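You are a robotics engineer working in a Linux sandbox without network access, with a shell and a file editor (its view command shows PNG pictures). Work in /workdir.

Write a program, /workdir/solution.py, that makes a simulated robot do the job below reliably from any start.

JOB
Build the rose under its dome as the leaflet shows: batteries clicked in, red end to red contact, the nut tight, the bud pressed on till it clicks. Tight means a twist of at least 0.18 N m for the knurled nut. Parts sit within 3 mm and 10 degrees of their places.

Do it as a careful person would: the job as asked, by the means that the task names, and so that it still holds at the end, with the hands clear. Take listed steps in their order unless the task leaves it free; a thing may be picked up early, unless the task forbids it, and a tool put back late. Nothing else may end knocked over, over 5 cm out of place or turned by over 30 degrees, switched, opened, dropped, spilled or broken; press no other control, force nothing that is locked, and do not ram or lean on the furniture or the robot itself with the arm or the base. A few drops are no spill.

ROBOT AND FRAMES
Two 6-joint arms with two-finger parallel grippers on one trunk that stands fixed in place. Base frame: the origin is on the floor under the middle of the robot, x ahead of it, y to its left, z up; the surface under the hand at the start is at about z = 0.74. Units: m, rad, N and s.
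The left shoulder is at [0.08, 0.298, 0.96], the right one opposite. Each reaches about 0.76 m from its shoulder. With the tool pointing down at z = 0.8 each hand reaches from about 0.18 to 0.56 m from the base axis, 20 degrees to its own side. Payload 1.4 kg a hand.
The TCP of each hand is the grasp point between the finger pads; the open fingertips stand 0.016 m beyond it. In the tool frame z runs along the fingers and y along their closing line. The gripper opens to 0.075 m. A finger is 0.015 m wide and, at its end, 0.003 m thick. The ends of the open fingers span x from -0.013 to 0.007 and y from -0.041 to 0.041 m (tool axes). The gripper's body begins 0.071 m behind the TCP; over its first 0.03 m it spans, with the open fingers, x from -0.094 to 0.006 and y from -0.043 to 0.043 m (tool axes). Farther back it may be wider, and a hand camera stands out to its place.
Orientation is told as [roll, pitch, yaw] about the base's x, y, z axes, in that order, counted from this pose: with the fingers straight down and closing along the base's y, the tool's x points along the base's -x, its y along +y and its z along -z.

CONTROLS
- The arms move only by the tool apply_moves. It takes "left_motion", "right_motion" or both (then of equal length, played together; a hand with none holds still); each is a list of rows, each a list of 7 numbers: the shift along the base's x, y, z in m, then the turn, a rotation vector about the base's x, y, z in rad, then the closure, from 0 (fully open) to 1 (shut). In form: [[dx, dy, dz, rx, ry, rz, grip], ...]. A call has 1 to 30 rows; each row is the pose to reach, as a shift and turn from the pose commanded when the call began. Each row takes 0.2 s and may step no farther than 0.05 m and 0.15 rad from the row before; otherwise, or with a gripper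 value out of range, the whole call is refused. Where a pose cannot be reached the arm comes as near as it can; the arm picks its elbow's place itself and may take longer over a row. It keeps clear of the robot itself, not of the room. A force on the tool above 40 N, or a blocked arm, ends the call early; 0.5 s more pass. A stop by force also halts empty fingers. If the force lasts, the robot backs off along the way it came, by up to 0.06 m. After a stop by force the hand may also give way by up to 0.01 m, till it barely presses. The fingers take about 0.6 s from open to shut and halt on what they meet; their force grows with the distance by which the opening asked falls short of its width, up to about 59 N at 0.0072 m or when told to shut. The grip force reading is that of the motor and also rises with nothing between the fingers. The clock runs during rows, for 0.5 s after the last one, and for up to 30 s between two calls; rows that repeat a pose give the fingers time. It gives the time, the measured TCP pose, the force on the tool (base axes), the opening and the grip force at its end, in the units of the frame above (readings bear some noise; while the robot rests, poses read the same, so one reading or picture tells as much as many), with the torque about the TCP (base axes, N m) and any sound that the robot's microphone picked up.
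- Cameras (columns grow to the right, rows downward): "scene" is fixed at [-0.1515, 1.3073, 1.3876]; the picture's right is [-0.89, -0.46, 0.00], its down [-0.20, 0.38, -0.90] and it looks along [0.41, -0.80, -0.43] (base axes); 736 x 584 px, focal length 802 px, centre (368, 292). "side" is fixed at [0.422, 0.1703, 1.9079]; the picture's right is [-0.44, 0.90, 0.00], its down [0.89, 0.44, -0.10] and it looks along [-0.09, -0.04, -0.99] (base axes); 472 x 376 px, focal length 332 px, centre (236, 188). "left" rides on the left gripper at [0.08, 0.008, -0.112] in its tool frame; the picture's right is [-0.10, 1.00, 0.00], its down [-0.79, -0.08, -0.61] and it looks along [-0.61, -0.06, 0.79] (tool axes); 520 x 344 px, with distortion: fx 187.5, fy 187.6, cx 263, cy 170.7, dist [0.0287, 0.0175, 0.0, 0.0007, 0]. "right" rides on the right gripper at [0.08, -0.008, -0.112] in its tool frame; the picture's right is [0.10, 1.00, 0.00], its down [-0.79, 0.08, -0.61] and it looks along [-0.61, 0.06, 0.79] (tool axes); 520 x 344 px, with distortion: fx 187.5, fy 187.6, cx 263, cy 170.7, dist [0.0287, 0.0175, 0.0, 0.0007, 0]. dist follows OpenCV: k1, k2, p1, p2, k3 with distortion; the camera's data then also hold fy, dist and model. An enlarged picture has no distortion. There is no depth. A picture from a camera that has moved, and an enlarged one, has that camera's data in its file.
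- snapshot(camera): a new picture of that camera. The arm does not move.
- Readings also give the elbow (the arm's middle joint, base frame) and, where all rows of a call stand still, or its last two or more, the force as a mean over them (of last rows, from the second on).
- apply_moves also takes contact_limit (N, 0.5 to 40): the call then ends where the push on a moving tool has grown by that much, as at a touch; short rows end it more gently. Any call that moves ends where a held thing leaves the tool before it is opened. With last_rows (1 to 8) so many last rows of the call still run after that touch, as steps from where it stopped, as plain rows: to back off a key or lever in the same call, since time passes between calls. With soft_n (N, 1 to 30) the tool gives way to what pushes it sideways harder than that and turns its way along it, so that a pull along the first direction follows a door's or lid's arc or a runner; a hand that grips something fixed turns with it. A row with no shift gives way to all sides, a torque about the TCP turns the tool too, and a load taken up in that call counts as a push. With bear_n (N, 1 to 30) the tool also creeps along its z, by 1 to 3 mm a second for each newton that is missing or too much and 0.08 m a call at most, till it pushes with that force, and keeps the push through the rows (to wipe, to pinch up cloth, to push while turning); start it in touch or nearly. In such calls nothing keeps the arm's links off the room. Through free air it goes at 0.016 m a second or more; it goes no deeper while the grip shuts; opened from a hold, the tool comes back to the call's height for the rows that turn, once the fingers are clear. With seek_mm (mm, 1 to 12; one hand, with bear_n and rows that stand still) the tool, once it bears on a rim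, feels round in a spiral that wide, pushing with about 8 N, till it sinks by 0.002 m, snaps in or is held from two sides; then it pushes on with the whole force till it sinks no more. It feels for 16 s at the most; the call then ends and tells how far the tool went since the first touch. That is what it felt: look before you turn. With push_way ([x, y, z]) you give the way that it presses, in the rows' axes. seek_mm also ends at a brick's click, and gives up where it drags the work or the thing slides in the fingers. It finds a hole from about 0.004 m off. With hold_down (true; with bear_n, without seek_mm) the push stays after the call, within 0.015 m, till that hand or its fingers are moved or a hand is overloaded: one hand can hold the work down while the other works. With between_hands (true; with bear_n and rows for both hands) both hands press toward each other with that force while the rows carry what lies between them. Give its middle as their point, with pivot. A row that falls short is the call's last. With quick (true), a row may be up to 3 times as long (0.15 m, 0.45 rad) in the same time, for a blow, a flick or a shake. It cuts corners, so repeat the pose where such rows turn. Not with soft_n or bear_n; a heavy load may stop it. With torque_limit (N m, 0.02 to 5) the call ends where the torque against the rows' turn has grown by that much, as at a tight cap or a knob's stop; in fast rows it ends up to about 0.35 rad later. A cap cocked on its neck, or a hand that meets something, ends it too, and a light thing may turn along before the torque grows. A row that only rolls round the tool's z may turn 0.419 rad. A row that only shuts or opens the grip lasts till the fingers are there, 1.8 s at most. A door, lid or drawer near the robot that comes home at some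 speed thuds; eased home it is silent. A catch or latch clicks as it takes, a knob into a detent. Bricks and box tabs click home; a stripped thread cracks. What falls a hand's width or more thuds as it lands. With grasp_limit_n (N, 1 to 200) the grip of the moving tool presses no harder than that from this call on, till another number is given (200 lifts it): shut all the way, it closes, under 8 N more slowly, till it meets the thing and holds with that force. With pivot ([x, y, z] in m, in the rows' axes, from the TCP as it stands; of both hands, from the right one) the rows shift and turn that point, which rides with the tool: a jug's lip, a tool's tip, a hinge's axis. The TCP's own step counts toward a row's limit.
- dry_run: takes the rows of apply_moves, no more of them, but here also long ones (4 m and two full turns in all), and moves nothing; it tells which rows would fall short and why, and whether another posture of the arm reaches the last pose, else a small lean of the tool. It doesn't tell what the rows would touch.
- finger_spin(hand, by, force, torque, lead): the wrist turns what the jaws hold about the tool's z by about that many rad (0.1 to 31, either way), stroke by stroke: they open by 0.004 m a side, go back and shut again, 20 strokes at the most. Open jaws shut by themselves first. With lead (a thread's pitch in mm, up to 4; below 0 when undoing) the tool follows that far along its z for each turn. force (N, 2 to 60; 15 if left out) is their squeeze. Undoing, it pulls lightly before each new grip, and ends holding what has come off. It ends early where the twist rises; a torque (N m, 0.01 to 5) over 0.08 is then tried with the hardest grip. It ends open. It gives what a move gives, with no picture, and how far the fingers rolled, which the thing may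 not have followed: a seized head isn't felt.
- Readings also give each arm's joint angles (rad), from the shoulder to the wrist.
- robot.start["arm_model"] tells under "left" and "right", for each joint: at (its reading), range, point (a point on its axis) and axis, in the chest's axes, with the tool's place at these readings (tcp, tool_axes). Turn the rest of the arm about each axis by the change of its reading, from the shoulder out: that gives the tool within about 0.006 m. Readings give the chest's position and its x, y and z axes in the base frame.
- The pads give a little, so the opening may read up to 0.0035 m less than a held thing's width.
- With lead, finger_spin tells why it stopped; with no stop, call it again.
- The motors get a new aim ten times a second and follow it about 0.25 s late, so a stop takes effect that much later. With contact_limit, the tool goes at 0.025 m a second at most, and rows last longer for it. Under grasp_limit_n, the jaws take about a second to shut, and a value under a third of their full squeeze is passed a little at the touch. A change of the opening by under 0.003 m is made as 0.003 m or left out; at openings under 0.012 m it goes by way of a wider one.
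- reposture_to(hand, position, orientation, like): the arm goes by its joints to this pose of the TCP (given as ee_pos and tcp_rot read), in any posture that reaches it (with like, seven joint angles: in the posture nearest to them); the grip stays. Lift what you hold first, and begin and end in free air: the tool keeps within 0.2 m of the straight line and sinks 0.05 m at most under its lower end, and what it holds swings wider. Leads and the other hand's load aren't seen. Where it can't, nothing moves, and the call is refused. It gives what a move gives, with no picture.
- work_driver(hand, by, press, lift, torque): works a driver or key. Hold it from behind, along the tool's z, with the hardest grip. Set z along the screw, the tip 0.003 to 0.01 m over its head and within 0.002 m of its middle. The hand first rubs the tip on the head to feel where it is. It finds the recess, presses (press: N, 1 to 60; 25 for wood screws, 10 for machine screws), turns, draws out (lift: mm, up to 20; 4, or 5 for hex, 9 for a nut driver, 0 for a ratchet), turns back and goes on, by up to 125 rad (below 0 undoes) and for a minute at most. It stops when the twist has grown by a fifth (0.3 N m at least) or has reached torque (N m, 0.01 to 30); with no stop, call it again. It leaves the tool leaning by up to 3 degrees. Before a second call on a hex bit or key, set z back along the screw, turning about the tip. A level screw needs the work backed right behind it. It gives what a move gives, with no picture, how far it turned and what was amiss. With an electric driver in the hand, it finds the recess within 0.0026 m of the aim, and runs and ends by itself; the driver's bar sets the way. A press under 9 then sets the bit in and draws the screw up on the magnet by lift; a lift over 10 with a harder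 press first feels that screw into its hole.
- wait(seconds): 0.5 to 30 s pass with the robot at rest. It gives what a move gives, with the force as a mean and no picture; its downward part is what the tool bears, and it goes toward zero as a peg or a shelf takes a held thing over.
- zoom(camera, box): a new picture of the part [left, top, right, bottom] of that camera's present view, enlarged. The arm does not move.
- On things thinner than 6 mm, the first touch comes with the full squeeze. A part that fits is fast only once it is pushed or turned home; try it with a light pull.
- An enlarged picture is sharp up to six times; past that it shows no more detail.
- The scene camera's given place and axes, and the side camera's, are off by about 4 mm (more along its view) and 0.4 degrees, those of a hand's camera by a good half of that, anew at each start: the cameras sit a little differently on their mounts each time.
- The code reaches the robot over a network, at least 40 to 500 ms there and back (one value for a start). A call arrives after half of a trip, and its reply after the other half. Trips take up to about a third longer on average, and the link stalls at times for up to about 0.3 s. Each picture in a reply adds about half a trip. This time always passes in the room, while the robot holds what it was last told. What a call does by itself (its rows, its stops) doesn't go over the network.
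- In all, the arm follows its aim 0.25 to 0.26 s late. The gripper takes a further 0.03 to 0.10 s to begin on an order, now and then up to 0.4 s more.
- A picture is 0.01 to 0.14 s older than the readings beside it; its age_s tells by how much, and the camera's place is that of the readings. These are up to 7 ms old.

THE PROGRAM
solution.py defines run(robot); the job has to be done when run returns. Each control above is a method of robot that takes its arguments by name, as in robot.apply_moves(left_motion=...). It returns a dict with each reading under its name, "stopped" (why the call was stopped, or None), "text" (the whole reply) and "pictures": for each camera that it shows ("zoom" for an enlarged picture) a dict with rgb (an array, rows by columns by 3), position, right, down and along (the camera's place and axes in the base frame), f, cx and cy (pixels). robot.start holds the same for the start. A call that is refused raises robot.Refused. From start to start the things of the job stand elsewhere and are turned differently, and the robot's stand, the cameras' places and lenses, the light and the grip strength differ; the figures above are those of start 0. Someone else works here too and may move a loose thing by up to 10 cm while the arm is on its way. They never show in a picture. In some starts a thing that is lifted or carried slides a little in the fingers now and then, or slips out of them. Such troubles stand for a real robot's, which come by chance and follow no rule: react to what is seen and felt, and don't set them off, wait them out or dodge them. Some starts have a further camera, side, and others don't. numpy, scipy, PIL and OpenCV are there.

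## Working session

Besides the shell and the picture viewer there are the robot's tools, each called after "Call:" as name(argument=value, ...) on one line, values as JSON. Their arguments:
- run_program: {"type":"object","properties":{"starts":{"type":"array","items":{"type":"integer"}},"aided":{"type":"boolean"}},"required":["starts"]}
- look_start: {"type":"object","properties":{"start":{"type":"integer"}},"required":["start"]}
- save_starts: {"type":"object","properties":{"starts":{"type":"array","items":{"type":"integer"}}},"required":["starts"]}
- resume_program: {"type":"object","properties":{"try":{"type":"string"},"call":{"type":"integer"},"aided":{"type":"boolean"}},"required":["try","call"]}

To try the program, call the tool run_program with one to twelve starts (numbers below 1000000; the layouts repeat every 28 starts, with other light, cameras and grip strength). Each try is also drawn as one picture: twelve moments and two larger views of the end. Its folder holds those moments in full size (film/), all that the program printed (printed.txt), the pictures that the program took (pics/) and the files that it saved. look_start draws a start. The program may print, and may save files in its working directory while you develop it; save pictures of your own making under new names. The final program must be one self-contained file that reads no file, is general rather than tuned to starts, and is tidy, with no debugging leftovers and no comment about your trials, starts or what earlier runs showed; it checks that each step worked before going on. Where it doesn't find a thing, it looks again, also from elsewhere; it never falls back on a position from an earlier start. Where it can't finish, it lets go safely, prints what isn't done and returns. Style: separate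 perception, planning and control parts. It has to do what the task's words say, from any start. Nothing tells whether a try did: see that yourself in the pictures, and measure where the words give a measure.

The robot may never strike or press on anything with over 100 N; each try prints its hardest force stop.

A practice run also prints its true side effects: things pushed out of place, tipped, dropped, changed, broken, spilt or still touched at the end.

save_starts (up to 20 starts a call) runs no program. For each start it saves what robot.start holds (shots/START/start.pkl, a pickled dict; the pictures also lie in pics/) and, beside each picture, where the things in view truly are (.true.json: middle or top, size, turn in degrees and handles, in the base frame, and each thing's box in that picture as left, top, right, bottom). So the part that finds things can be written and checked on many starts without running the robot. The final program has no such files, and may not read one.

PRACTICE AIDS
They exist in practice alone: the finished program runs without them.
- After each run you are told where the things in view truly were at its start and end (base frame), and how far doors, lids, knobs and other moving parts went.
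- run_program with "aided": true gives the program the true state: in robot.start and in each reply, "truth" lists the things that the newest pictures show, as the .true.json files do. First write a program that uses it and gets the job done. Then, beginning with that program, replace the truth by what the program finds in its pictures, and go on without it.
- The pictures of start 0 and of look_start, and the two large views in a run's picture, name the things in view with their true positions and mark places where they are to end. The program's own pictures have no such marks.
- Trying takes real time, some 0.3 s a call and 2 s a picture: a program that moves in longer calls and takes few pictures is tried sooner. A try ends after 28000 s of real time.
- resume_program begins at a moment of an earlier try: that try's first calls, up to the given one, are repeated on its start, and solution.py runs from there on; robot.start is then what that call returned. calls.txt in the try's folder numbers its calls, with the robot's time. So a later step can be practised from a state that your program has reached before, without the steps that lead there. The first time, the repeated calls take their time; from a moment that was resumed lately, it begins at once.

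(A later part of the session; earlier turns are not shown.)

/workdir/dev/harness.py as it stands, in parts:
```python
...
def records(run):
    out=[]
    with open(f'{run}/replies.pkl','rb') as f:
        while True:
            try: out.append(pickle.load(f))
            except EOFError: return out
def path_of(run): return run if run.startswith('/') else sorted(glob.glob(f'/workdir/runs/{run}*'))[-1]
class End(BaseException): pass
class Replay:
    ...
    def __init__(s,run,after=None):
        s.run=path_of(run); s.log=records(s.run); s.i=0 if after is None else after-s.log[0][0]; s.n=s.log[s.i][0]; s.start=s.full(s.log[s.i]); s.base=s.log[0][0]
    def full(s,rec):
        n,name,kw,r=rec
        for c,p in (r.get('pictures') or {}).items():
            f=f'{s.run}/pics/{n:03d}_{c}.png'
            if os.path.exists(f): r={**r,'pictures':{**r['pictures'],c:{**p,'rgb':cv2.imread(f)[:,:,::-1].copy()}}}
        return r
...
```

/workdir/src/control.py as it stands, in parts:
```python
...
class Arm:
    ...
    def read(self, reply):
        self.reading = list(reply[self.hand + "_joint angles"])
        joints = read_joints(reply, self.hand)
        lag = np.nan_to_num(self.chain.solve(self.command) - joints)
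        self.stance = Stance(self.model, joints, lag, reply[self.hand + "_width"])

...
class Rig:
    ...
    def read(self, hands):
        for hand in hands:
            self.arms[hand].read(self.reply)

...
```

```bash
cd /workdir; cat src/views.py src/fitting.py src/calibration.py
```

```text
from functools import cached_property
import cv2
import numpy as np
from geometry import *
from kinematics import *
from colours import *

# ----------------------------------------------------------------------------
# Pictures, and the uncertain poses that their cameras hang on.
# ----------------------------------------------------------------------------


class Link:
    """A pose that a fit may change, with what was believed of it before (in its own axes); rigid if no doubt is given."""

    def __init__(self, transform, covariance=None):
        self.pose = self.expected = transform
        self.covariance = self.posterior = covariance

    @classmethod
    def upright(cls, transform, covariance):
        """A link whose covariance is given in the parent's axes."""
        back = np.kron(np.eye(2), transform[:3, :3].T)
        return cls(transform, back @ covariance @ back.T)


def chained(links):
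    result = np.eye(4)
    for link in links:
        result = result @ link.pose
    return result


class View:
    """A picture without distortion; stances tell how the arms stood when it was taken."""

    def __init__(self, camera, picture, stances):
        self.camera, self.stances = camera, stances
        self.rgb = np.ascontiguousarray(picture["rgb"])
        self.focal = float(picture["f"])
        self.centre = np.array([picture["cx"], picture["cy"]]) - 0.5
        self.size = np.array(self.rgb.shape[1::-1])
        if picture.get("dist") is not None:
            flat = np.array([[self.focal, 0, self.centre[0]], [0, self.focal, self.centre[1]], [0, 0, 1]])
            lens = flat.copy()
            lens[1, 1] = picture.get("fy", self.focal)
            maps = cv2.initUndistortRectifyMap(lens, np.array(picture["dist"], float), None, flat,
                                               tuple(map(int, self.size)), cv2.CV_32FC1)
            self.rgb = cv2.remap(self.rgb, *maps, cv2.INTER_CUBIC, borderMode=cv2.BORDER_REPLICATE)
        self.given = pose(picture["position"], frame(picture["along"], picture["down"]))
        self.links = [Link(self.given)]
        self.palette = None
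        self.pyramid = [cv2.GaussianBlur(self.rgb, (0, 0), 0.6)]

    @property
    def pose(self):
        return chained(self.links)

    def pixels(self, local):
        """Pixels of points given in the camera's frame."""
        return local[..., :2] * (self.focal / np.maximum(local[..., 2:], 0.01)) + self.centre

    def project(self, points):
        return self.pixels(apply(inverse(self.pose), points))

    def rays(self, pixels):
        flat = (np.asarray(pixels, float) - self.centre) / self.focal
        return unit(np.concatenate([flat, np.ones_like(flat[..., :1])], -1) @ self.pose[:3, :3].T)

    def inside(self, pixels, margin=0):
        return ((pixels >= margin) & (pixels <= self.size - 1 - margin)).all(-1)

    def pixel_slopes(self, points):
        """How the pixels of points change with the points: (..., 2, 3)."""
        local = apply(inverse(self.pose), points)
        depth = np.maximum(local[..., 2:], 0.01)
        axes = self.pose[:3, :3].T
        return (axes[:2] - (local[..., :2] / depth)[..., None] * axes[2]) * (self.focal / depth)[..., None]

    def blurred(self, step):
        """The picture, halved so often that samples this many pixels apart do not alias, and how often."""
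        level = max(0, int(np.log2(step * 1.2)))
        while len(self.pyramid) <= level:
            self.pyramid.append(cv2.pyrDown(self.pyramid[-1]))
        return self.pyramid[level], level

    def sample(self, pixels, step=1.0):
        """The colours at a grid of pixels."""
        image, level = self.blurred(step)
        spots = (pixels / 2 ** level).astype(np.float32)
        return cv2.remap(image, spots[..., 0], spots[..., 1], cv2.INTER_LINEAR,
                         borderMode=cv2.BORDER_REPLICATE).astype(np.float32)
import cv2
import numpy as np
from geometry import *
from meshes import *
from colours import *
from views import *

# ----------------------------------------------------------------------------
# Fitting the poses of meshes to the edges in pictures.
# ----------------------------------------------------------------------------


def first_hits(placed, rays):
    """Inverse depth and colour of what these rays meet; placed holds (mesh, pose in the camera's frame)."""
    low, high = rays[:, :2].min(0), rays[:, :2].max(0)
    corners, colours = [np.zeros((0, 3, 3))], [np.zeros(0, int)]
    for mesh, transform in placed:
        points = apply(transform, mesh.points)
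        flat = points[:, :2] / np.maximum(points[:, 2:], 1e-4)
        beyond = np.packbits(np.hstack([flat < low, flat > high, points[:, 2:] < 0.01]), axis=1)[:, 0]
        shown = (np.bitwise_and.reduce(beyond[mesh.faces], 1) == 0) & (mesh.colours != GLASS)
        shown &= (mesh.normals @ inverse(transform)[:3, 3] > mesh.offsets + 1e-7) & (mesh.areas > 2e-8)
        corners.append(points[mesh.faces[shown]])
        colours.append(mesh.colours[shown])
    corners, colours = np.concatenate(corners), np.concatenate(colours)
    if not len(corners):
        return np.zeros(len(rays)), np.full(len(rays), UNKNOWN)
    sides = np.cross(corners[:, [1, 2, 0]], corners[:, [2, 0, 1]])
    sides /= (sides[:, 0] * corners[:, 0]).sum(1)[:, None, None]
    rays = rays.astype(np.float32)
    within = np.minimum.reduce([rays @ sides[:, i].T.astype(np.float32) for i in range(3)]) >= 0
    nearness = (rays @ sides.sum(1).T.astype(np.float32)) * within
    best = nearness.argmax(1)
    nearest = nearness[np.arange(len(rays)), best]
    return nearest, np.where(nearest > 0, colours[best], UNKNOWN)


def covered(view, placed, margin=0):
    """Which pixels these meshes cover, with a margin in pixels."""
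    mask, back = np.zeros(view.rgb.shape[:2], np.uint8), inverse(view.pose)
    for mesh, transform in placed:
        local = apply(back @ transform, mesh.points)
        pixels = np.clip(view.pixels(local), -3e4, 3e4)
        beyond = np.packbits(np.hstack([pixels < 0, pixels > view.size, local[:, 2:] < 0.01]), axis=1)[:, 0]
        shown = (np.bitwise_and.reduce(beyond[mesh.faces], 1) == 0) & (mesh.colours != GLASS)
        shown &= mesh.normals @ inverse(back @ transform)[:3, 3] > mesh.offsets
        for corners in np.round(pixels[mesh.faces[shown]]).astype(np.int32):
            cv2.fillConvexPoly(mask, corners, 1)
    return cv2.dilate(mask, np.ones((2 * margin + 1,) * 2, np.uint8)) > 0


class Outline:
    """Points on the edges that a mesh shows in a view, and the picture's edges found across them."""

    STEPS = np.arange(-15, 16)

    def __init__(self, view, mesh, links, others=(), most=260):
        self.view, self.mesh, self.links = view, mesh, links
        placed = self.placement()
        edges, faces, silhouette = mesh.outline(inverse(placed)[:3, 3])
        ends = apply(placed, mesh.points)[edges]
        flat = view.pixels(ends)
        lengths = np.linalg.norm(flat[:, 1] - flat[:, 0], axis=1) * (ends[..., 2].min(1) > 0.02)
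        lengths = np.minimum(lengths, view.size[0]) * (flat.max(1) > 0).all(1) * (flat.min(1) < view.size).all(1)
        total = np.cumsum(np.r_[0, lengths])
        marks = np.arange(0.5, total[-1], max(3, total[-1] / (2 * most)))
        which = np.searchsorted(total, marks) - 1
        share = ((marks - total[which]) / lengths[which])[:, None]
        way = unit(flat[which, 1] - flat[which, 0])
        normals = np.stack([-way[:, 1], way[:, 0]], 1)
        local = ends[which, 0] * (1 - share) + ends[which, 1] * share
        pixels = view.pixels(local)
        kept = np.flatnonzero(view.inside(pixels, 3))
        beyond = np.zeros(0, int)
        if len(kept):
            rays = local[kept] / local[kept, 2:]
            rays[:, :2] += normals[kept] * 0.1 / view.focal
            back = inverse(view.pose)
            nearness, beyond = first_hits([(mesh, placed)] + [(other, back @ at) for other, at in others], rays)
            seen = nearness * (local[kept, 2] - 0.5 * MM) < 1
            kept, beyond = kept[seen], beyond[seen]
        which = which[kept]
        self.edges, self.share = edges[which], share[kept]
        self.points, self.pixels, self.normals = apply(inverse(placed), local[kept]), pixels[kept], normals[kept]
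        self.colours, self.beyond, self.silhouette = mesh.colours[faces[which]], beyond, silhouette[which]
        self.scale = view.focal / np.median(local[kept, 2]) if len(kept) else 1.0
        self.matched = np.zeros(len(kept))

    def placement(self):
        return inverse(self.view.pose) @ chained(self.links)

    def search(self, reach):
        """Looks for edges within this reach, in metres, of each point."""
        self.step = max(1.0, reach * self.scale / 11)
        spots = self.pixels[:, None] + self.normals[:, None] * (self.STEPS * self.step)[:, None]
        colours = self.view.sample(spots, self.step)
        slope = np.zeros(colours.shape[:2], np.float32)
        slope[:, 1:-1] = np.linalg.norm(colours[:, 2:] - colours[:, :-2], axis=2)
        before, here, after = slope[:, 2:-4], slope[:, 3:-3], slope[:, 4:-2]
        peak = (here > before) & (here >= after) & self.view.inside(spots[:, 3:-3], 1)
        self.offsets = (self.STEPS[3:-3] + peak * (after - before) / (4 * here - 2 * before - 2 * after + 1e-6)) * self.step
        shares = self.view.palette(colours)
        own = shares[np.arange(len(shares)), :, self.colours]
        inner, outer = np.maximum(own[:, :-6], own[:, 1:-5]), np.minimum(own[:, 6:], own[:, 5:-1])
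        alike = (self.beyond == self.colours)[:, None]
        fitting = np.where(alike, 0.5 * inner * outer + 0.05, (0.1 + 0.9 * inner) * (1 - 0.85 * outer))
        fitting[self.colours == GLASS] = 0.5
        self.strengths = peak * here ** 2 / (here ** 2 + 14 ** 2) * fitting

    def measure(self, width):
        """Misses in pixels, their weights, and their slopes by the points in the camera's frame."""
        local = apply(self.placement(), self.points)
        moved = ((self.view.pixels(local) - self.pixels) * self.normals).sum(1)
        width = max(width * self.scale, 0.8 * self.step)
        gaps = self.offsets - moved[:, None]
        chances = self.strengths * np.exp(-0.5 * (gaps / width) ** 2)
        total = chances.sum(1)
        self.matched = total / (total + 0.08)
        noise = max(0.5 * width, 0.6, 0.15 * MM * self.scale) * max(1.0, np.sqrt(self.matched.sum() / 25))
        slopes = np.column_stack([self.normals, -(self.normals * local[:, :2]).sum(1) / local[:, 2]])
        return ((chances * gaps).sum(1) / (total + 1e-9), self.matched / noise ** 2,
                slopes * self.view.focal / local[:, 2:])

    def rows(self, width):
        """Misses, weights, and their slopes by the twist of each link that bears on them."""
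        misses, weights, slopes = self.measure(width)
        slopes = slopes @ self.placement()[:3, :3]
        by_body = np.hstack([slopes, np.cross(self.points, slopes)])
        back, columns = inverse(chained(self.links)), {}
        for sign, links in ((1, self.links), (-1, self.view.links)):
            for index, link in enumerate(links):
                if link.covariance is not None:
                    columns[link] = columns.get(link, 0) + sign * by_body @ adjoint(back @ chained(links[:index + 1]))
        return misses, weights, columns


class Fit:
    """Moves the links of bodies and cameras until the bodies' outlines lie on the pictures' edges."""

    def __init__(self, sightings, scenery=lambda view: ()):
        self.sightings, self.scenery = sightings, scenery
        self.links = list({link: None for view, _, links in sightings for link in (*view.links, *links)
                           if link.covariance is not None})
        self.blocks = {link: slice(6 * index, 6 * index + 6) for index, link in enumerate(self.links)}
        self.outlines = []

    def trace(self, reach):
        self.outlines = []
        for view, mesh, links in self.sightings:
            others = [(other, chained(chain)) for seen_in, other, chain in self.sightings
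                      if seen_in is view and (other is not mesh or chain is not links)]
            outline = Outline(view, mesh, links, others + list(self.scenery(view)))
            if len(outline.points) >= 4:
                outline.search(reach)
                self.outlines.append(outline)

    def normal_equations(self, width):
        size = 6 * len(self.links)
        information, pull = np.zeros((size, size)), np.zeros(size)
        for link, block in self.blocks.items():
            information[block, block] = np.linalg.inv(link.covariance + 1e-12 * np.eye(6))
            pull[block] = -information[block, block] @ difference(inverse(link.expected) @ link.pose, np.eye(4))
        for outline in self.outlines:
            misses, weights, columns = outline.rows(width)
            slopes = np.hstack(list(columns.values()))
            where = np.r_[tuple(self.blocks[link] for link in columns)]
            information[np.ix_(where, where)] += (slopes.T * weights) @ slopes
            pull[where] += slopes.T @ (weights * misses)
        return information, pull

    def solve(self, reaches):
        """Searches within each of these reaches in turn."""
        for reach in reaches:
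            self.trace(reach)
            for width in np.array([0.6, 0.45, 0.33, 0.25]) * reach:
                information, pull = self.normal_equations(width)
                step = np.linalg.solve(information, pull)
                for link, block in self.blocks.items():
                    link.pose = link.pose @ nudged(np.eye(4), step[block])
        self.covariance = np.linalg.inv(information)
        for link, block in self.blocks.items():
            link.posterior = self.covariance[block, block]
        return self

    def agreement(self, link):
        """Share of the silhouette points of a link's body that lie on an edge, and their number."""
        matched = np.concatenate([[]] + [outline.matched[outline.beyond != outline.colours]
                                         for outline in self.outlines if outline.links[-1] is link])
        return (matched.mean() if len(matched) else 0.0), len(matched)
import itertools
import cv2
import numpy as np
from scipy.linalg import block_diag
from geometry import *
from kinematics import *
from armmodel import *
from views import *
from fitting import *
from robotshape import *

# ----------------------------------------------------------------------------
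# Calibration: the arms' errors and the fixed cameras' places, from pictures of the bench.
# ----------------------------------------------------------------------------


def triangulate(origins, rays):
    """The point nearest to these rays, and how widely they cross."""
    across = np.eye(3) - rays[:, :, None] * rays[:, None, :]
    total = across.sum(0)
    point = np.linalg.solve(total + 1e-9 * np.eye(3), (across @ origins[:, :, None]).sum(0)[:, 0])
    return point, np.linalg.eigvalsh(total)[0] / len(rays)


class Calibration:
    """Bundle adjustment over picture features, with the cameras tied to the arm models."""

    def __init__(self):
        self.arms = {hand: ArmModel(hand) for hand in HANDS}
        self.fixed = {}
        self.views, self.features, self.links = [], [], []
        self.points = np.zeros((0, 3))

    def tool_link(self, stance):
        slopes = stance.model.chain.jacobian(stance.true_joints)
        return Link.upright(stance.tool, (slopes * JOINT_SCATTER ** 2) @ slopes.T + spread(0.1 * MM, 3e-4))

    def place(self, views):
        """Hangs the views on their true poses as far as known; gives the tool link for each stance."""
        stances = {stance for view in views for stance in view.stances.values()}
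        tools, stands = {stance: self.tool_link(stance) for stance in stances}, {}
        for view in views:
            if view.camera in HANDS:
                view.links = [tools[view.stances[view.camera]], Link(self.arms[view.camera].camera_in_tool)]
            else:
                stand = Link(nudged(view.given, self.fixed.get(view.camera, np.zeros(6))), spread(0.7 * MM, 7e-4))
                view.links = [stands.setdefault(view.camera, stand)]
        return tools

    def seat_camera(self, hand, views):
        """Finds the hand's camera against its own fingers."""
        arm = self.arms[hand]
        seat = Link(arm.mount, arm.doubt[arm.SEAT, arm.SEAT].copy())
        for view in views:
            view.links = [seat]
        fingers = [Link(np.eye(4))]
        fit = Fit([(view, fingers_shape(view.stances[hand].width), fingers) for view in views],
                  lambda view: [(PALM, np.eye(4))]).solve([6 * MM, 4 * MM, 2 * MM, 1.2 * MM])
        if fit.agreement(fingers[0])[0] > 0.4:
            arm.values[arm.SEAT] = arm.expected[arm.SEAT] = difference(inverse(arm.mount) @ seat.pose, np.eye(4))
            arm.doubt[arm.SEAT, arm.SEAT] = 2 * seat.posterior + spread(0.2 * MM, 1e-3)

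    def add(self, view):
        margin = int(view.focal * (0.025 if view.camera in HANDS else 0.015))
        mask = np.uint8(~covered(view, robot_shapes(view.stances), margin))
        sift = cv2.SIFT_create(nfeatures=900, contrastThreshold=0.02, enable_precise_upscale=True)
        keys, words = sift.detectAndCompute(cv2.cvtColor(view.rgb, cv2.COLOR_RGB2GRAY), mask)
        if len(keys) < 15:
            return
        pixels, sizes = np.array([key.pt for key in keys]), np.array([key.size for key in keys])
        self.views.append(view)
        self.features.append((pixels, sizes, np.sqrt(words / words.sum(1, keepdims=True))))
        last = len(self.views) - 1
        for other in range(last):
            if view.camera in HANDS or view.camera != self.views[other].camera:
                self.links += [((other, i), (last, j)) for i, j in self._match(other, last)]

    def _match(self, a, b):
        (pixels_a, _, words_a), (pixels_b, _, words_b) = self.features[a], self.features[b]
        likeness = words_a @ words_b.T
        rows = np.arange(len(likeness))
        best, mutual = likeness.argmax(1), likeness.argmax(0)
        first = likeness[rows, best]
        likeness[rows, best] = 0
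        sure = (1 - first < 0.64 * (1 - likeness.max(1))) & (mutual[best] == rows)
        view_a, view_b = self.views[a], self.views[b]
        line = unit(view_b.pose[:3, 3] - view_a.pose[:3, 3])
        skewness = (np.cross(view_a.rays(pixels_a), line) * view_b.rays(pixels_b[best])).sum(1)
        rows = rows[sure & (abs(skewness) < 0.2)]
        if len(rows) < 12:
            return []
        slack = 1.2 * np.sqrt(max(view_a.focal, view_b.focal) / min(view_a.focal, view_b.focal))
        _, kept = cv2.findFundamentalMat(pixels_a[rows], pixels_b[best[rows]], cv2.FM_RANSAC, slack, 0.99, 300)
        if kept is None or kept.sum() < 12:
            return []
        return [(i, best[i]) for i in rows[kept.ravel() > 0]]

    def _tracks(self):
        parent = {}

        def root(key):
            while parent.setdefault(key, key) != key:
                parent[key] = key = parent[parent[key]]
            return key

        for a, b in self.links:
            parent[root(a)] = root(b)
        groups = {}
        for key in list(parent):
            groups.setdefault(root(key), []).append(key)
        return [group for group in groups.values() if 3 <= len(group) == len({index for index, _ in group})]

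    def _sightings(self):
        """Points, and for each sighting: view, point, pixel and weight."""
        points, rows = [], []
        for track in self._tracks():
            origins = np.array([self.views[v].pose[:3, 3] for v, _ in track])
            rays = np.array([self.views[v].rays(self.features[v][0][i]) for v, i in track])
            point, crossing = triangulate(origins, rays)
            if crossing > 0.004 and ((point - origins) * rays).sum(1).min() > 0.05:
                rows += [(v, len(points), *self.features[v][0][i], 1 / max(1, self.features[v][1][i] / 4))
                         for v, i in track]
                points.append(point)
        rows = np.array(rows).reshape(-1, 5)
        return np.array(points), rows[:, 0].astype(int), rows[:, 1].astype(int), rows[:, 2:4], rows[:, 4]

    def _cameras(self, values, blocks):
        """Puts the views where these values say; gives their poses' slopes by the values."""
        slopes = np.zeros((len(self.views), 6, len(values)))
        for hand in HANDS:
            self.arms[hand].values = values[blocks[hand]].copy()
        for index, view in enumerate(self.views):
            if view.camera in HANDS:
                scatter = values[blocks[index]]
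                stance = view.stances[view.camera]
                placed, by_values, by_joints = self.arms[view.camera].camera(stance.joints + scatter, stance.lag)
                slopes[index, :, blocks[view.camera]], slopes[index, :, blocks[index]] = by_values, by_joints
            else:
                self.fixed[view.camera] = values[blocks[view.camera]].copy()
                placed = nudged(view.given, self.fixed[view.camera])
                slopes[index, :, blocks[view.camera]] = np.eye(6)
            view.links = [Link(placed)]
        return slopes.reshape(-1, len(values))

    def adjust(self, scales):
        """Solves with an ever narrower robust loss; gives the number of good sightings for each hand."""
        points, seen_in, seen_point, pixels, trust = self._sightings()
        if len(points) < 30:
            return dict.fromkeys(HANDS, 0)
        unknowns = {hand: (arm.values, arm.expected, arm.doubt) for hand, arm in self.arms.items()}
        for index, view in enumerate(self.views):
            if view.camera in HANDS:
                unknowns[index] = (np.zeros(6), np.zeros(6), np.diag(JOINT_SCATTER ** 2))
            else:
                unknowns[view.camera] = (self.fixed.get(view.camera, np.zeros(6)), np.zeros(6), spread(4 * MM, 0.35 * DEG))
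        values, usual, doubts = zip(*unknowns.values())
        values, usual, belief = np.concatenate(values), np.concatenate(usual), inverse(block_diag(*doubts))
        ends = itertools.accumulate(len(entry[0]) for entry in unknowns.values())
        blocks = {key: slice(end - len(entry[0]), end) for (key, entry), end in zip(unknowns.items(), ends)}
        count = len(self.views)
        for scale in scales:
            slopes = self._cameras(values, blocks)
            misses, by_point, by_camera = np.zeros((len(pixels), 2)), np.zeros((len(pixels), 2, 3)), np.zeros((len(pixels), 2, 6))
            for index, view in enumerate(self.views):
                mine = seen_in == index
                there = points[seen_point[mine]]
                misses[mine], by_point[mine] = view.project(there) - pixels[mine], view.pixel_slopes(there)
                by_camera[mine, :, 3:] = np.cross(by_point[mine], (there - view.pose[:3, 3])[:, None])
            by_camera[..., :3] = -by_point
            sizes = np.linalg.norm(misses, axis=1) * trust
            weights = trust / np.hypot(1, sizes / scale) / max(scale / 2, 0.25)
            misses *= weights[:, None]
            by_point *= weights[:, None, None]
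            by_camera *= weights[:, None, None]
            point_t, camera_t = by_point.transpose(0, 2, 1), by_camera.transpose(0, 2, 1)
            point_info, point_pull = np.tile(10 * np.eye(3), (len(points), 1, 1)), np.zeros((len(points), 3, 1))
            camera_info, camera_pull = np.zeros((count, 6, 6)), np.zeros((count, 6, 1))
            mixed = np.zeros((count, len(points), 6, 3))
            np.add.at(point_info, seen_point, point_t @ by_point)
            np.add.at(point_pull, seen_point, point_t @ misses[..., None])
            np.add.at(camera_info, seen_in, camera_t @ by_camera)
            np.add.at(camera_pull, seen_in, camera_t @ misses[..., None])
            mixed[seen_in, seen_point] = camera_t @ by_point
            point_spread = np.linalg.inv(point_info)
            gain = (mixed @ point_spread).transpose(0, 2, 1, 3).reshape(6 * count, -1)
            mixed = mixed.transpose(0, 2, 1, 3).reshape(6 * count, -1)
            reduced = -gain @ mixed.T
            for index in range(count):
                reduced[6 * index:6 * index + 6, 6 * index:6 * index + 6] += camera_info[index]
            information = slopes.T @ reduced @ slopes + belief
            pull = slopes.T @ (camera_pull.ravel() - gain @ point_pull.ravel()) + belief @ (values - usual)
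            step = -np.linalg.solve(information, pull)
            values = values + step
            points = points - (point_spread @ (point_pull + (mixed.T @ slopes @ step).reshape(-1, 3, 1)))[..., 0]
        self._cameras(values, blocks)
        good = sizes < 1
        self.points = points[np.bincount(seen_point[good], minlength=len(points)) >= 3]
        cameras = np.array([view.camera for view in self.views])
        return {hand: int((cameras[seen_in[good]] == hand).sum()) for hand in HANDS}

    def solve(self):
        self.adjust([20, 20, 10, 10, 5, 3, 2, 1.5])
        return self.adjust([3, 2, 1, 1, 0.6, 0.5, 0.5, 0.5, 0.5])
```

```bash
cd /workdir; cat src/control.py src/cameras.py src/survey.py dev/draw.py; head -20 runs/011_start0/calls.txt; ls runs/011_start0/pics | wc -l; ls runs/011_start0/pics | tail -20
```

```text
import numpy as np
from scipy.spatial.transform import Rotation
from geometry import *
from kinematics import *
from armmodel import *
from robotshape import *

# ----------------------------------------------------------------------------
# CONTROL: rows for the arms, with their errors and their friction made up for.
# ----------------------------------------------------------------------------
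FRICTION_LAG = np.array([3.5, 10.0, 3.5, 3.5, 5.8, 5.8]) * 1e-3
ROW_SHIFT, ROW_TURN, ROW_JOINT = 0.044, 0.13, 0.25
MOST_ROWS = 30


class Trouble(Exception):
    """A step did not go as planned."""


class Stance:
    """How an arm stands at rest: its readings, how far they lag the command, and its opening."""

    def __init__(self, model, joints, lag, width):
        self.model, self.joints, self.lag, self.width = model, joints, lag, width

    @property
    def true_joints(self):
        return self.joints + self.model.joint_errors(self.joints, self.lag)

    @property
    def tool(self):
        return self.model.tool(self.joints, self.lag)


class Arm:
    """What is known of one arm and what it was last told."""

    def __init__(self, model, reply):
        self.model, self.hand, self.chain = model, model.hand, model.chain
        self.command, self.command_known = read_tool(reply, self.hand), False
        self.closure, self.weight = 0.0, 0.0
        self.read(reply)

    def read(self, reply):
        self.reading = list(reply[self.hand + "_joint angles"])
        joints = read_joints(reply, self.hand)
        lag = np.nan_to_num(self.chain.solve(self.command) - joints)
        self.stance = Stance(self.model, joints, lag, reply[self.hand + "_width"])

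    @property
    def tool(self):
        return self.stance.tool

    @property
    def joints(self):
        return self.stance.true_joints

    @property
    def width(self):
        return self.stance.width

    def yielding(self, joints, force):
        """How far the joints have to lag for the tool to push with this force."""
        return self.chain.jacobian(joints)[:3].T @ force / JOINT_STIFFNESS

    def commands(self, path):
        """Poses to command so that the true joints pass these angles, one after the other."""
        before, poses = self.joints, []
        drag = np.clip((self.stance.lag - self.yielding(before, self.weight * UP)) / FRICTION_LAG, -1, 1)
        for joints in path:
            drag = np.clip(drag + (joints - before) / 0.002, -1, 1)
            lag = drag * FRICTION_LAG + self.yielding(joints, self.weight * UP)
            readings = joints - self.model.joint_errors(joints - self.model.values[self.model.ZERO], lag)
            poses.append(self.chain.forward(readings + lag))
            before = joints
        return poses

    def paced(self, path, speed):
        """The joint angles for each row along a path from where the arm stands; speed 1 is the fastest."""
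        corners = np.vstack([self.joints, path])
        parts = np.ceil(abs(np.diff(corners, axis=0)).max(1) / 0.03 + 1e-9).astype(int)
        dense = np.vstack([np.linspace(a, b, n, endpoint=False) for a, b, n in zip(corners, corners[1:], parts)]
                          + [corners[-1]])
        tools = self.chain.forward(dense)
        steps = np.max([np.linalg.norm(np.diff(tools[:, :3, 3], axis=0), axis=1) / ROW_SHIFT,
                        turn_angles(tools[1:], tools[:-1]) / ROW_TURN,
                        abs(np.diff(dense, axis=0)).max(1) / ROW_JOINT], 0)
        way = np.r_[0, np.cumsum(steps + 1e-9)] / speed
        shares = np.ones(int(np.ceil(way[-1])) + 1)
        shares[[0, -1]] = 0.5
        marks = np.cumsum(shares) / shares.sum() * way[-1]
        return np.column_stack([np.interp(marks, way, angles) for angles in dense.T])


class Rig:
    """The robot's controls."""

    def __init__(self, robot, models):
        self.robot, self.reply = robot, robot.start
        self.arms = {hand: Arm(models[hand], robot.start) for hand in HANDS}
        self.heard = ""

    def call(self, name, **arguments):
        self.reply = getattr(self.robot, name)(**arguments)
        self.heard += self.reply["text"]
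        return self.reply

    def read(self, hands):
        for hand in hands:
            self.arms[hand].read(self.reply)

    def stances(self):
        return {hand: arm.stance for hand, arm in self.arms.items()}

    def play(self, poses, **options):
        """Commands these poses for each hand, a row each; gives the reason if a call ended early."""
        count = max(map(len, poses.values()))
        for first in range(0, count, MOST_ROWS):
            motions = {}
            for hand, row_poses in poses.items():
                arm = self.arms[hand]
                batch = [row_poses[min(row, len(row_poses) - 1)] for row in range(first, min(count, first + MOST_ROWS))]
                motions[hand + "_motion"] = [[*map(float, difference(goal, arm.command)), arm.closure] for goal in batch]
                arm.command = batch[-1]
            stopped = self.call("apply_moves", **motions, **options)["stopped"]
            if stopped or "bear_n" in options:
                for hand in poses:
                    self.arms[hand].command, self.arms[hand].command_known = read_tool(self.reply, hand), False
            self.read(poses)
            if stopped:
                return stopped
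        return None

    def regain(self, hand):
        """Makes the commanded pose known again; only in free air."""
        arm = self.arms[hand]
        if not arm.command_known:
            angles = Rotation.from_matrix(arm.command[:3, :3] @ TOOL_DOWN).as_euler("xyz")
            self.call("reposture_to", hand=hand, position=arm.command[:3, 3].tolist(), orientation=angles.tolist(),
                      like=arm.reading)
            arm.command_known = True
            self.read([hand])

    def follow(self, paths, speed=1.0):
        """Moves the hands along paths of true joint angles."""
        stopped = self.play({hand: self.arms[hand].commands(self.arms[hand].paced(path, speed))
                             for hand, path in paths.items()})
        if stopped:
            raise Trouble(stopped)

    def open_to(self, hand, width):
        self.arms[hand].closure = float(np.clip(1 - width / FULL_OPENING, 0, 1))
        self.play({hand: [self.arms[hand].command]})

    def shut(self, hand, force=200):
        self.arms[hand].closure = 1.0
        self.play({hand: [self.arms[hand].command]}, grasp_limit_n=force)
import numpy as np
from geometry import *
from kinematics import *
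from views import *
from shapes import *

# ----------------------------------------------------------------------------
# Taking pictures.
# ----------------------------------------------------------------------------
SHARPEST_ZOOM = 6


class Cameras:
    """Takes whole and enlarged pictures."""

    def __init__(self, rig, calibration):
        self.rig, self.calibration = rig, calibration
        self.lenses = {name: View(name, picture, rig.stances()) for name, picture in rig.robot.start["pictures"].items()}
        self.fixed = [name for name in self.lenses if name not in HANDS]
        self.palettes = {}

    def balance(self, views):
        """Learns each camera's colour cast from these pictures of the bench."""
        for camera in self.lenses:
            self.palettes[camera] = Palette(table_tint([view.rgb for view in views if view.camera == camera]))
        for view in views:
            view.palette = self.palettes[view.camera]

    def take(self, camera, box=None):
        if box is None:
            picture = self.rig.call("snapshot", camera=camera)["pictures"][camera]
        else:
            picture = self.rig.call("zoom", camera=camera, box=[float(edge) for edge in box])["pictures"]["zoom"]
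        view = View(camera, picture, self.rig.stances())
        view.palette = self.palettes.get(camera)
        self.calibration.place([view])
        return view

    def lens(self, camera):
        """The camera's whole view as it stands now; only its geometry is up to date."""
        view = self.lenses[camera]
        view.stances = self.rig.stances()
        self.calibration.place([view])
        return view

    def enlarge(self, camera, points):
        """A picture that just holds these points, or None if they are out of view."""
        lens = self.lens(camera)
        pixels = lens.project(points)
        if not lens.inside(pixels.mean(0), 4):
            return None
        low, high = np.clip([pixels.min(0), pixels.max(0)], 0, lens.size)
        span = lens.size * np.clip(((high - low) / lens.size).max() * 1.1, 1 / SHARPEST_ZOOM, 1)
        corner = np.clip((low + high - span) / 2, 0, lens.size - span)
        return self.take(camera, [*corner, *(corner + span)])

    def tiles(self, camera, points, zoom):
        """Enlarged pictures that between them show these points."""
        lens = self.lens(camera)
        pixels = lens.project(points)
        pixels = pixels[lens.inside(pixels)]
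        span, views = lens.size / zoom, []
        corners = np.stack(np.meshgrid(*np.linspace(0, lens.size - span, 16).T), -1).reshape(-1, 2)
        shown = ((pixels[:, None] >= corners) & (pixels[:, None] <= corners + span)).all(-1)
        while shown.sum(0).max(initial=0) > 0.03 * len(pixels):
            best = shown.sum(0).argmax()
            views.append(self.take(camera, [*corners[best], *(corners[best] + span)]))
            shown = shown[~shown[:, best]]
        return views
import numpy as np
from geometry import *
from kinematics import *
from shapes import *

# ----------------------------------------------------------------------------
# The first round of pictures, from high above the bench.
# ----------------------------------------------------------------------------
SURVEY_POSTURES = np.array([
    [-0.18, -0.01, 1.93, 1.37, 0.99, 0.40], [-0.39, 0.69, 0.65, 1.40, 1.09, 1.48], [0.93, -0.93, 2.29, 1.19, 2.24, 1.56],
    [0.66, -0.30, 2.07, 0.85, 1.58, 0.56], [-0.46, -0.10, 1.88, 1.20, 1.01, -1.23], [-1.34, -0.21, 2.05, 0.71, 0.76, -1.86],
    [-1.09, 0.17, 1.64, 1.04, 0.91, -1.77], [-0.40, 0.80, 0.66, 1.37, 1.18, -1.84], [0.07, 0.44, 1.45, 0.91, 2.19, -1.94],
    [0.50, 0.10, 0.95, 1.39, 1.32, -1.02], [0.09, 0.44, 1.25, 1.29, 0.99, -1.61], [0.13, 0.15, 1.79, 0.50, 1.07, -0.57]])
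PARKED = np.array([-0.4, -0.55, 1.6, 1.3, np.pi / 2, 0])
BENCH = np.stack(np.meshgrid(np.arange(0.18, 0.81, 0.03), np.arange(-0.66, 0.76, 0.03), [TABLE_HEIGHT + 0.01]), -1).reshape(-1, 3)


def survey(rig, cameras):
    """Gives the pictures for the calibration, all pictures of the bench, and those of each hand's own fingers."""
    whole, enlarged, fingers = [], [], {}
    for arm in rig.arms.values():
        arm.closure = 0.8
    for index, posture in enumerate(SURVEY_POSTURES):
        rig.follow({hand: [posture] for hand in HANDS})
        for hand in HANDS:
            rig.regain(hand)
            whole.append(cameras.take(hand))
            width, height = whole[-1].size
            enlarged += [cameras.take(hand, [left, 0, left + width / 2, height / 2]) for left in (0, width / 2)]
            if index == 0:
                fingers[hand] = [whole[-1], cameras.enlarge(hand, apply(rig.arms[hand].tool, [[0, 0, 0.03], [0, 0, -0.065]]))]
    rig.follow({hand: [PARKED] for hand in HANDS})
    for camera in cameras.fixed:
        whole += [cameras.take(camera)] + cameras.tiles(camera, BENCH, 2.6)
    return whole, whole + enlarged, fingers


def calibrate(cameras, whole, views, fingers):
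    """Finds the arms' errors and the cameras' places; gives how many features each hand's pictures shared."""
    calibration = cameras.calibration
    cameras.balance([view for view in views if view.camera not in HANDS or view not in whole])
    for view in whole + sum(fingers.values(), []):
        view.palette = cameras.palettes[view.camera]
    for hand in HANDS:
        calibration.seat_camera(hand, fingers[hand])
    calibration.place(whole)
    for view in whole:
        calibration.add(view)
    return calibration.solve()
from harness import *
sys.path.insert(0,'/workdir')
from mont import montage
from fitting import *
def overlay(v,items,size=400,pad=0.15,focus=None,others=(),text='',draw=True):
    """items: (mesh,pose)"""
    P=v.project(np.vstack([apply(T,m.points) for m,T in items]) if focus is None else focus); lo,hi=np.maximum(P.min(0),0),np.minimum(P.max(0),v.size); c=(lo+hi)/2; h=max((hi-lo).max(),10)*(0.5+pad); k=size/2/h
    A=np.array([[k,0,size/2-k*c[0]],[0,k,size/2-k*c[1]]])
    if v.camera in HANDS: A=-A; A[:,2]+=size
    im=cv2.warpAffine(v.rgb[:,:,::-1].copy(),A,(size,size),flags=cv2.INTER_CUBIC); im=(255*(im/255.)**0.75).astype(np.uint8)
    for i,(m,T) in enumerate(items if draw else []):
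        o=Outline(v,m,[Link(T)],[x for j,x in enumerate(items) if j!=i]+list(others),most=300)
        for p,sil in zip(o.pixels@A[:,:2].T+A[:,2],o.silhouette): cv2.circle(im,tuple(np.round(p*8).astype(int)),5,(255,255,0) if sil else (0,255,255),-1,cv2.LINE_AA,3)
    cv2.putText(im,text,(3,14),0,.45,(0,0,0),3); cv2.putText(im,text,(3,14),0,.45,(255,255,255),1)
    return im
def sheet_out(ims,cols,name='a'): cv2.imwrite(f'/workdir/tmp/{name}.jpg',montage(ims,cols,None),[1,88])
1 2.2 s apply_moves
2 3.0 s reposture_to
3 3.2 s snapshot
4 3.3 s zoom
5 3.5 s zoom
6 3.7 s zoom
7 4.6 s reposture_to
8 4.7 s snapshot
9 4.9 s zoom
10 5.0 s zoom
11 5.2 s zoom
12 7.9 s apply_moves
13 8.0 s snapshot
14 8.2 s zoom
15 8.4 s zoom
16 8.6 s snapshot
17 8.8 s zoom
18 9.0 s zoom
19 12.5 s apply_moves
20 12.6 s snapshot
182
100_zoom.json
100_zoom.png
101_zoom.json
101_zoom.png
102_side.json
102_side.png
103_zoom.json
103_zoom.png
104_zoom.json
104_zoom.png
105_zoom.json
105_zoom.png
106_zoom.json
106_zoom.png
107_zoom.json
107_zoom.png
108_zoom.json
108_zoom.png
109_zoom.json
109_zoom.png
```

```bash
cd /workdir; export OMP_NUM_THREADS=1; cat > tmp/x.py <<'E'
import sys; sys.path.insert(0,'/workdir/dev')
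from harness import *
for run in ('011_start0','011_start1'):
    L=records(path_of(run)); a=[(n,list(r['pictures'])[0]) for n,name,kw,r in L[1:] if r.get('pictures')]
    f=sorted(os.path.basename(x) for x in glob.glob(path_of(run)+'/pics/*.png') if '000_' not in x)
    print(len(a),len(f)); print([(n,int(x[:3])) for (n,c),x in zip(a,f)])
    print([(n,name) for n,name,kw,r in L[:14]])
E
timeout 100 python tmp/x.py; cat runs/011_start0/pics/012_zoom.json; du -sh runs/011_start0
```

```text
87 87
[(3, 3), (4, 4), (5, 5), (6, 6), (8, 8), (9, 9), (10, 10), (11, 12), (13, 14), (14, 15), (15, 16), (16, 17), (17, 18), (18, 19), (20, 22), (21, 23), (22, 24), (23, 25), (24, 26), (25, 27), (27, 29), (28, 30), (29, 31), (30, 32), (31, 33), (32, 34), (34, 37), (35, 38), (36, 39), (37, 40), (38, 41), (39, 42), (41, 44), (42, 45), (43, 46), (44, 47), (45, 48), (46, 49), (48, 52), (49, 53), (50, 54), (51, 55), (52, 56), (53, 57), (55, 59), (56, 60), (57, 61), (58, 62), (59, 63), (60, 64), (62, 67), (63, 68), (64, 69), (65, 70), (66, 71), (67, 72), (69, 74), (70, 75), (71, 76), (72, 77), (73, 78), (74, 79), (76, 82), (77, 83), (78, 84), (79, 85), (80, 86), (81, 87), (83, 90), (84, 91), (85, 92), (86, 93), (87, 94), (88, 95), (90, 97), (91, 98), (92, 99), (93, 100), (94, 101), (95, 102), (96, 103), (97, 104), (98, 105), (99, 106), (100, 107), (101, 108), (102, 109)]
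[(0, 'start'), (1, 'apply_moves'), (2, 'reposture_to'), (3, 'snapshot'), (4, 'zoom'), (5, 'zoom'), (6, 'zoom'), (7, 'reposture_to'), (8, 'snapshot'), (9, 'zoom'), (10, 'zoom'), (11, 'zoom'), (12, 'apply_moves'), (13, 'snapshot')]
86 86
[(3, 3), (4, 4), (5, 5), (6, 6), (8, 8), (9, 9), (10, 10), (11, 11), (13, 14), (14, 15), (15, 16), (16, 17), (17, 18), (18, 19), (20, 21), (21, 22), (22, 23), (23, 24), (24, 25), (25, 26), (27, 29), (28, 30), (29, 31), (30, 32), (31, 33), (32, 34), (34, 36), (35, 37), (36, 38), (37, 39), (38, 40), (39, 41), (41, 44), (42, 45), (43, 46), (44, 47), (45, 48), (46, 49), (48, 51), (49, 52), (50, 53), (51, 54), (52, 55), (53, 56), (55, 58), (56, 59), (57, 60), (58, 62), (59, 63), (60, 64), (62, 66), (63, 67), (64, 68), (65, 69), (66, 70), (67, 71), (69, 74), (70, 75), (71, 76), (72, 77), (73, 78), (74, 79), (76, 81), (77, 82), (78, 83), (79, 84), (80, 85), (81, 86), (83, 89), (84, 90), (85, 91), (86, 92), (87, 93), (88, 94), (90, 96), (91, 97), (92, 98), (93, 99), (94, 100), (95, 101), (96, 102), (97, 103), (98, 104), (99, 105), (100, 106), (101, 107)]
[(0, 'start'), (1, 'apply_moves'), (2, 'reposture_to'), (3, 'snapshot'), (4, 'zoom'), (5, 'zoom'), (6, 'zoom'), (7, 'reposture_to'), (8, 'snapshot'), (9, 'zoom'), (10, 'zoom'), (11, 'zoom'), (12, 'apply_moves'), (13, 'snapshot')]
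{"position": [0.2067, -0.2618, 1.1182], "right": [0.5007, 0.7218, 0.4778], "down": [0.6926, -0.6652, 0.279], "along": [0.5192, 0.1912, -0.833], "f": 571.5, "cx": 260.9, "cy": 100.6, "age_s": 0.022}28M	runs/011_start0
```

```bash
cd /workdir; export OMP_NUM_THREADS=1; python - <<'E'
import re
s=open('dev/harness.py').read()
s=s.replace("""s.run=path_of(run); s.log=records(s.run); s.i=""","""s.run=path_of(run); s.log=records(s.run); s.files=picture_files(s.run,s.log); s.i=""")
s=s.replace("""            f=f'{s.run}/pics/{n:03d}_{c}.png'
            if os.path.exists(f):""","""            f=s.files.get(n,f'{s.run}/pics/000_{c}.png')
            if os.path.exists(f):""")
s=s.replace("class End(","""def picture_files(run,log):
    calls=[n for n,name,kw,r in log[1:] if r.get('pictures')]
    files=sorted((f for f in glob.glob(run+'/pics/*.png') if not os.path.basename(f).startswith('000_')),key=lambda f:int(os.path.basename(f).split('_')[0]))
    if len(files)!=len(calls): print('pictures',len(files),'calls',len(calls))
    return dict(zip(calls[::-1],files[::-1]))
class End(""")
open('dev/harness.py','w').write(s)
E
cd dev; time timeout 400 python t_cal.py 011_start0 011_start1
```

```text
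011_start0 {'left': 906, 'right': 810} 437 2.9s
[[  -0.6   -1.6   -3.9   -4.1   -2.5    1.9]
 [   1.5    3.3   -4.7  -24.4  -11.7   16.4]
 [   0.     1.2    1.3    2.6    6.4   -0. ]
 [   0.     0.    -0.     0.6    2.9   -0. ]
 [-273.4  -86.6  -62.7 -109.6  -94.3  -50.8]
 [  -9.6   -0.3   -5.3    1.4  -15.5   -0. ]] [-0.5 -1.2 -5.6 -1.1 -3.5 -0.6]
[[  -1.6   -1.4   -4.     2.4    0.4   -3.3]
 [  -5.5   16.6  -10.6   36.4  -18.7   36.6]
 [   0.     0.8    1.5    3.7    5.2    0. ]
 [   0.     0.    -0.     1.3    1.6    0. ]
 [-338.9  -50.2  -77.2  -49.8  -56.  -109.1]
 [   1.2   -6.2   -5.8   -1.   -13.8   -0. ]] [-1.7 -1.2 -4.4  3.8  2.2 -2. ]
{'scene': array([-0.0014,  0.0015, -0.0009, -0.0019, -0.0026, -0.0018]), 'side': array([ 0.002 , -0.0011,  0.0017,  0.0028,  0.0066,  0.0003])}
0.07673907279968262
2.108154296875
011_start1 {'left': 823, 'right': 916} 456 2.7s
[[   1.3   -1.8   -5.3    1.5   -6.9    4.2]
 [  -0.6    3.7   -4.    11.7   -9.1   22.8]
 [   0.     1.1    0.9    3.5    7.9    0. ]
 [   0.     0.    -0.     3.2    1.4    0. ]
 [-390.8  -81.7  -70.   -44.6  -86.   -90.4]
 [   1.7    3.5   -5.3   -2.6  -10.6    0. ]] [ 1.4 -1.6 -6.6  2.6 -7.   1.9]
[[   0.9   -0.    -0.5   -5.2    2.6   -0.8]
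 [  -2.1    6.3   -5.8  -25.7  -13.6    7.3]
 [   0.     1.2    1.     1.9    5.8   -0. ]
 [   0.     0.    -0.     2.2    1.    -0. ]
 [-412.8 -104.1  -52.8  -53.   -69.1    6.6]
 [  -7.5   -0.6   -4.2   -4.3  -18.9   -0. ]] [ 0.9  0.8 -3.  -2.   4.4  1.8]
{'scene': array([-0.001 , -0.0035, -0.0009, -0.0008,  0.0015, -0.0023]), 'side': array([0.0014, 0.0033, 0.0016, 0.0033, 0.0023, 0.0043])}
0.07470273971557617
1.999086618423462
real	0m11.720s
user	0m12.150s
sys	0m0.642s
```

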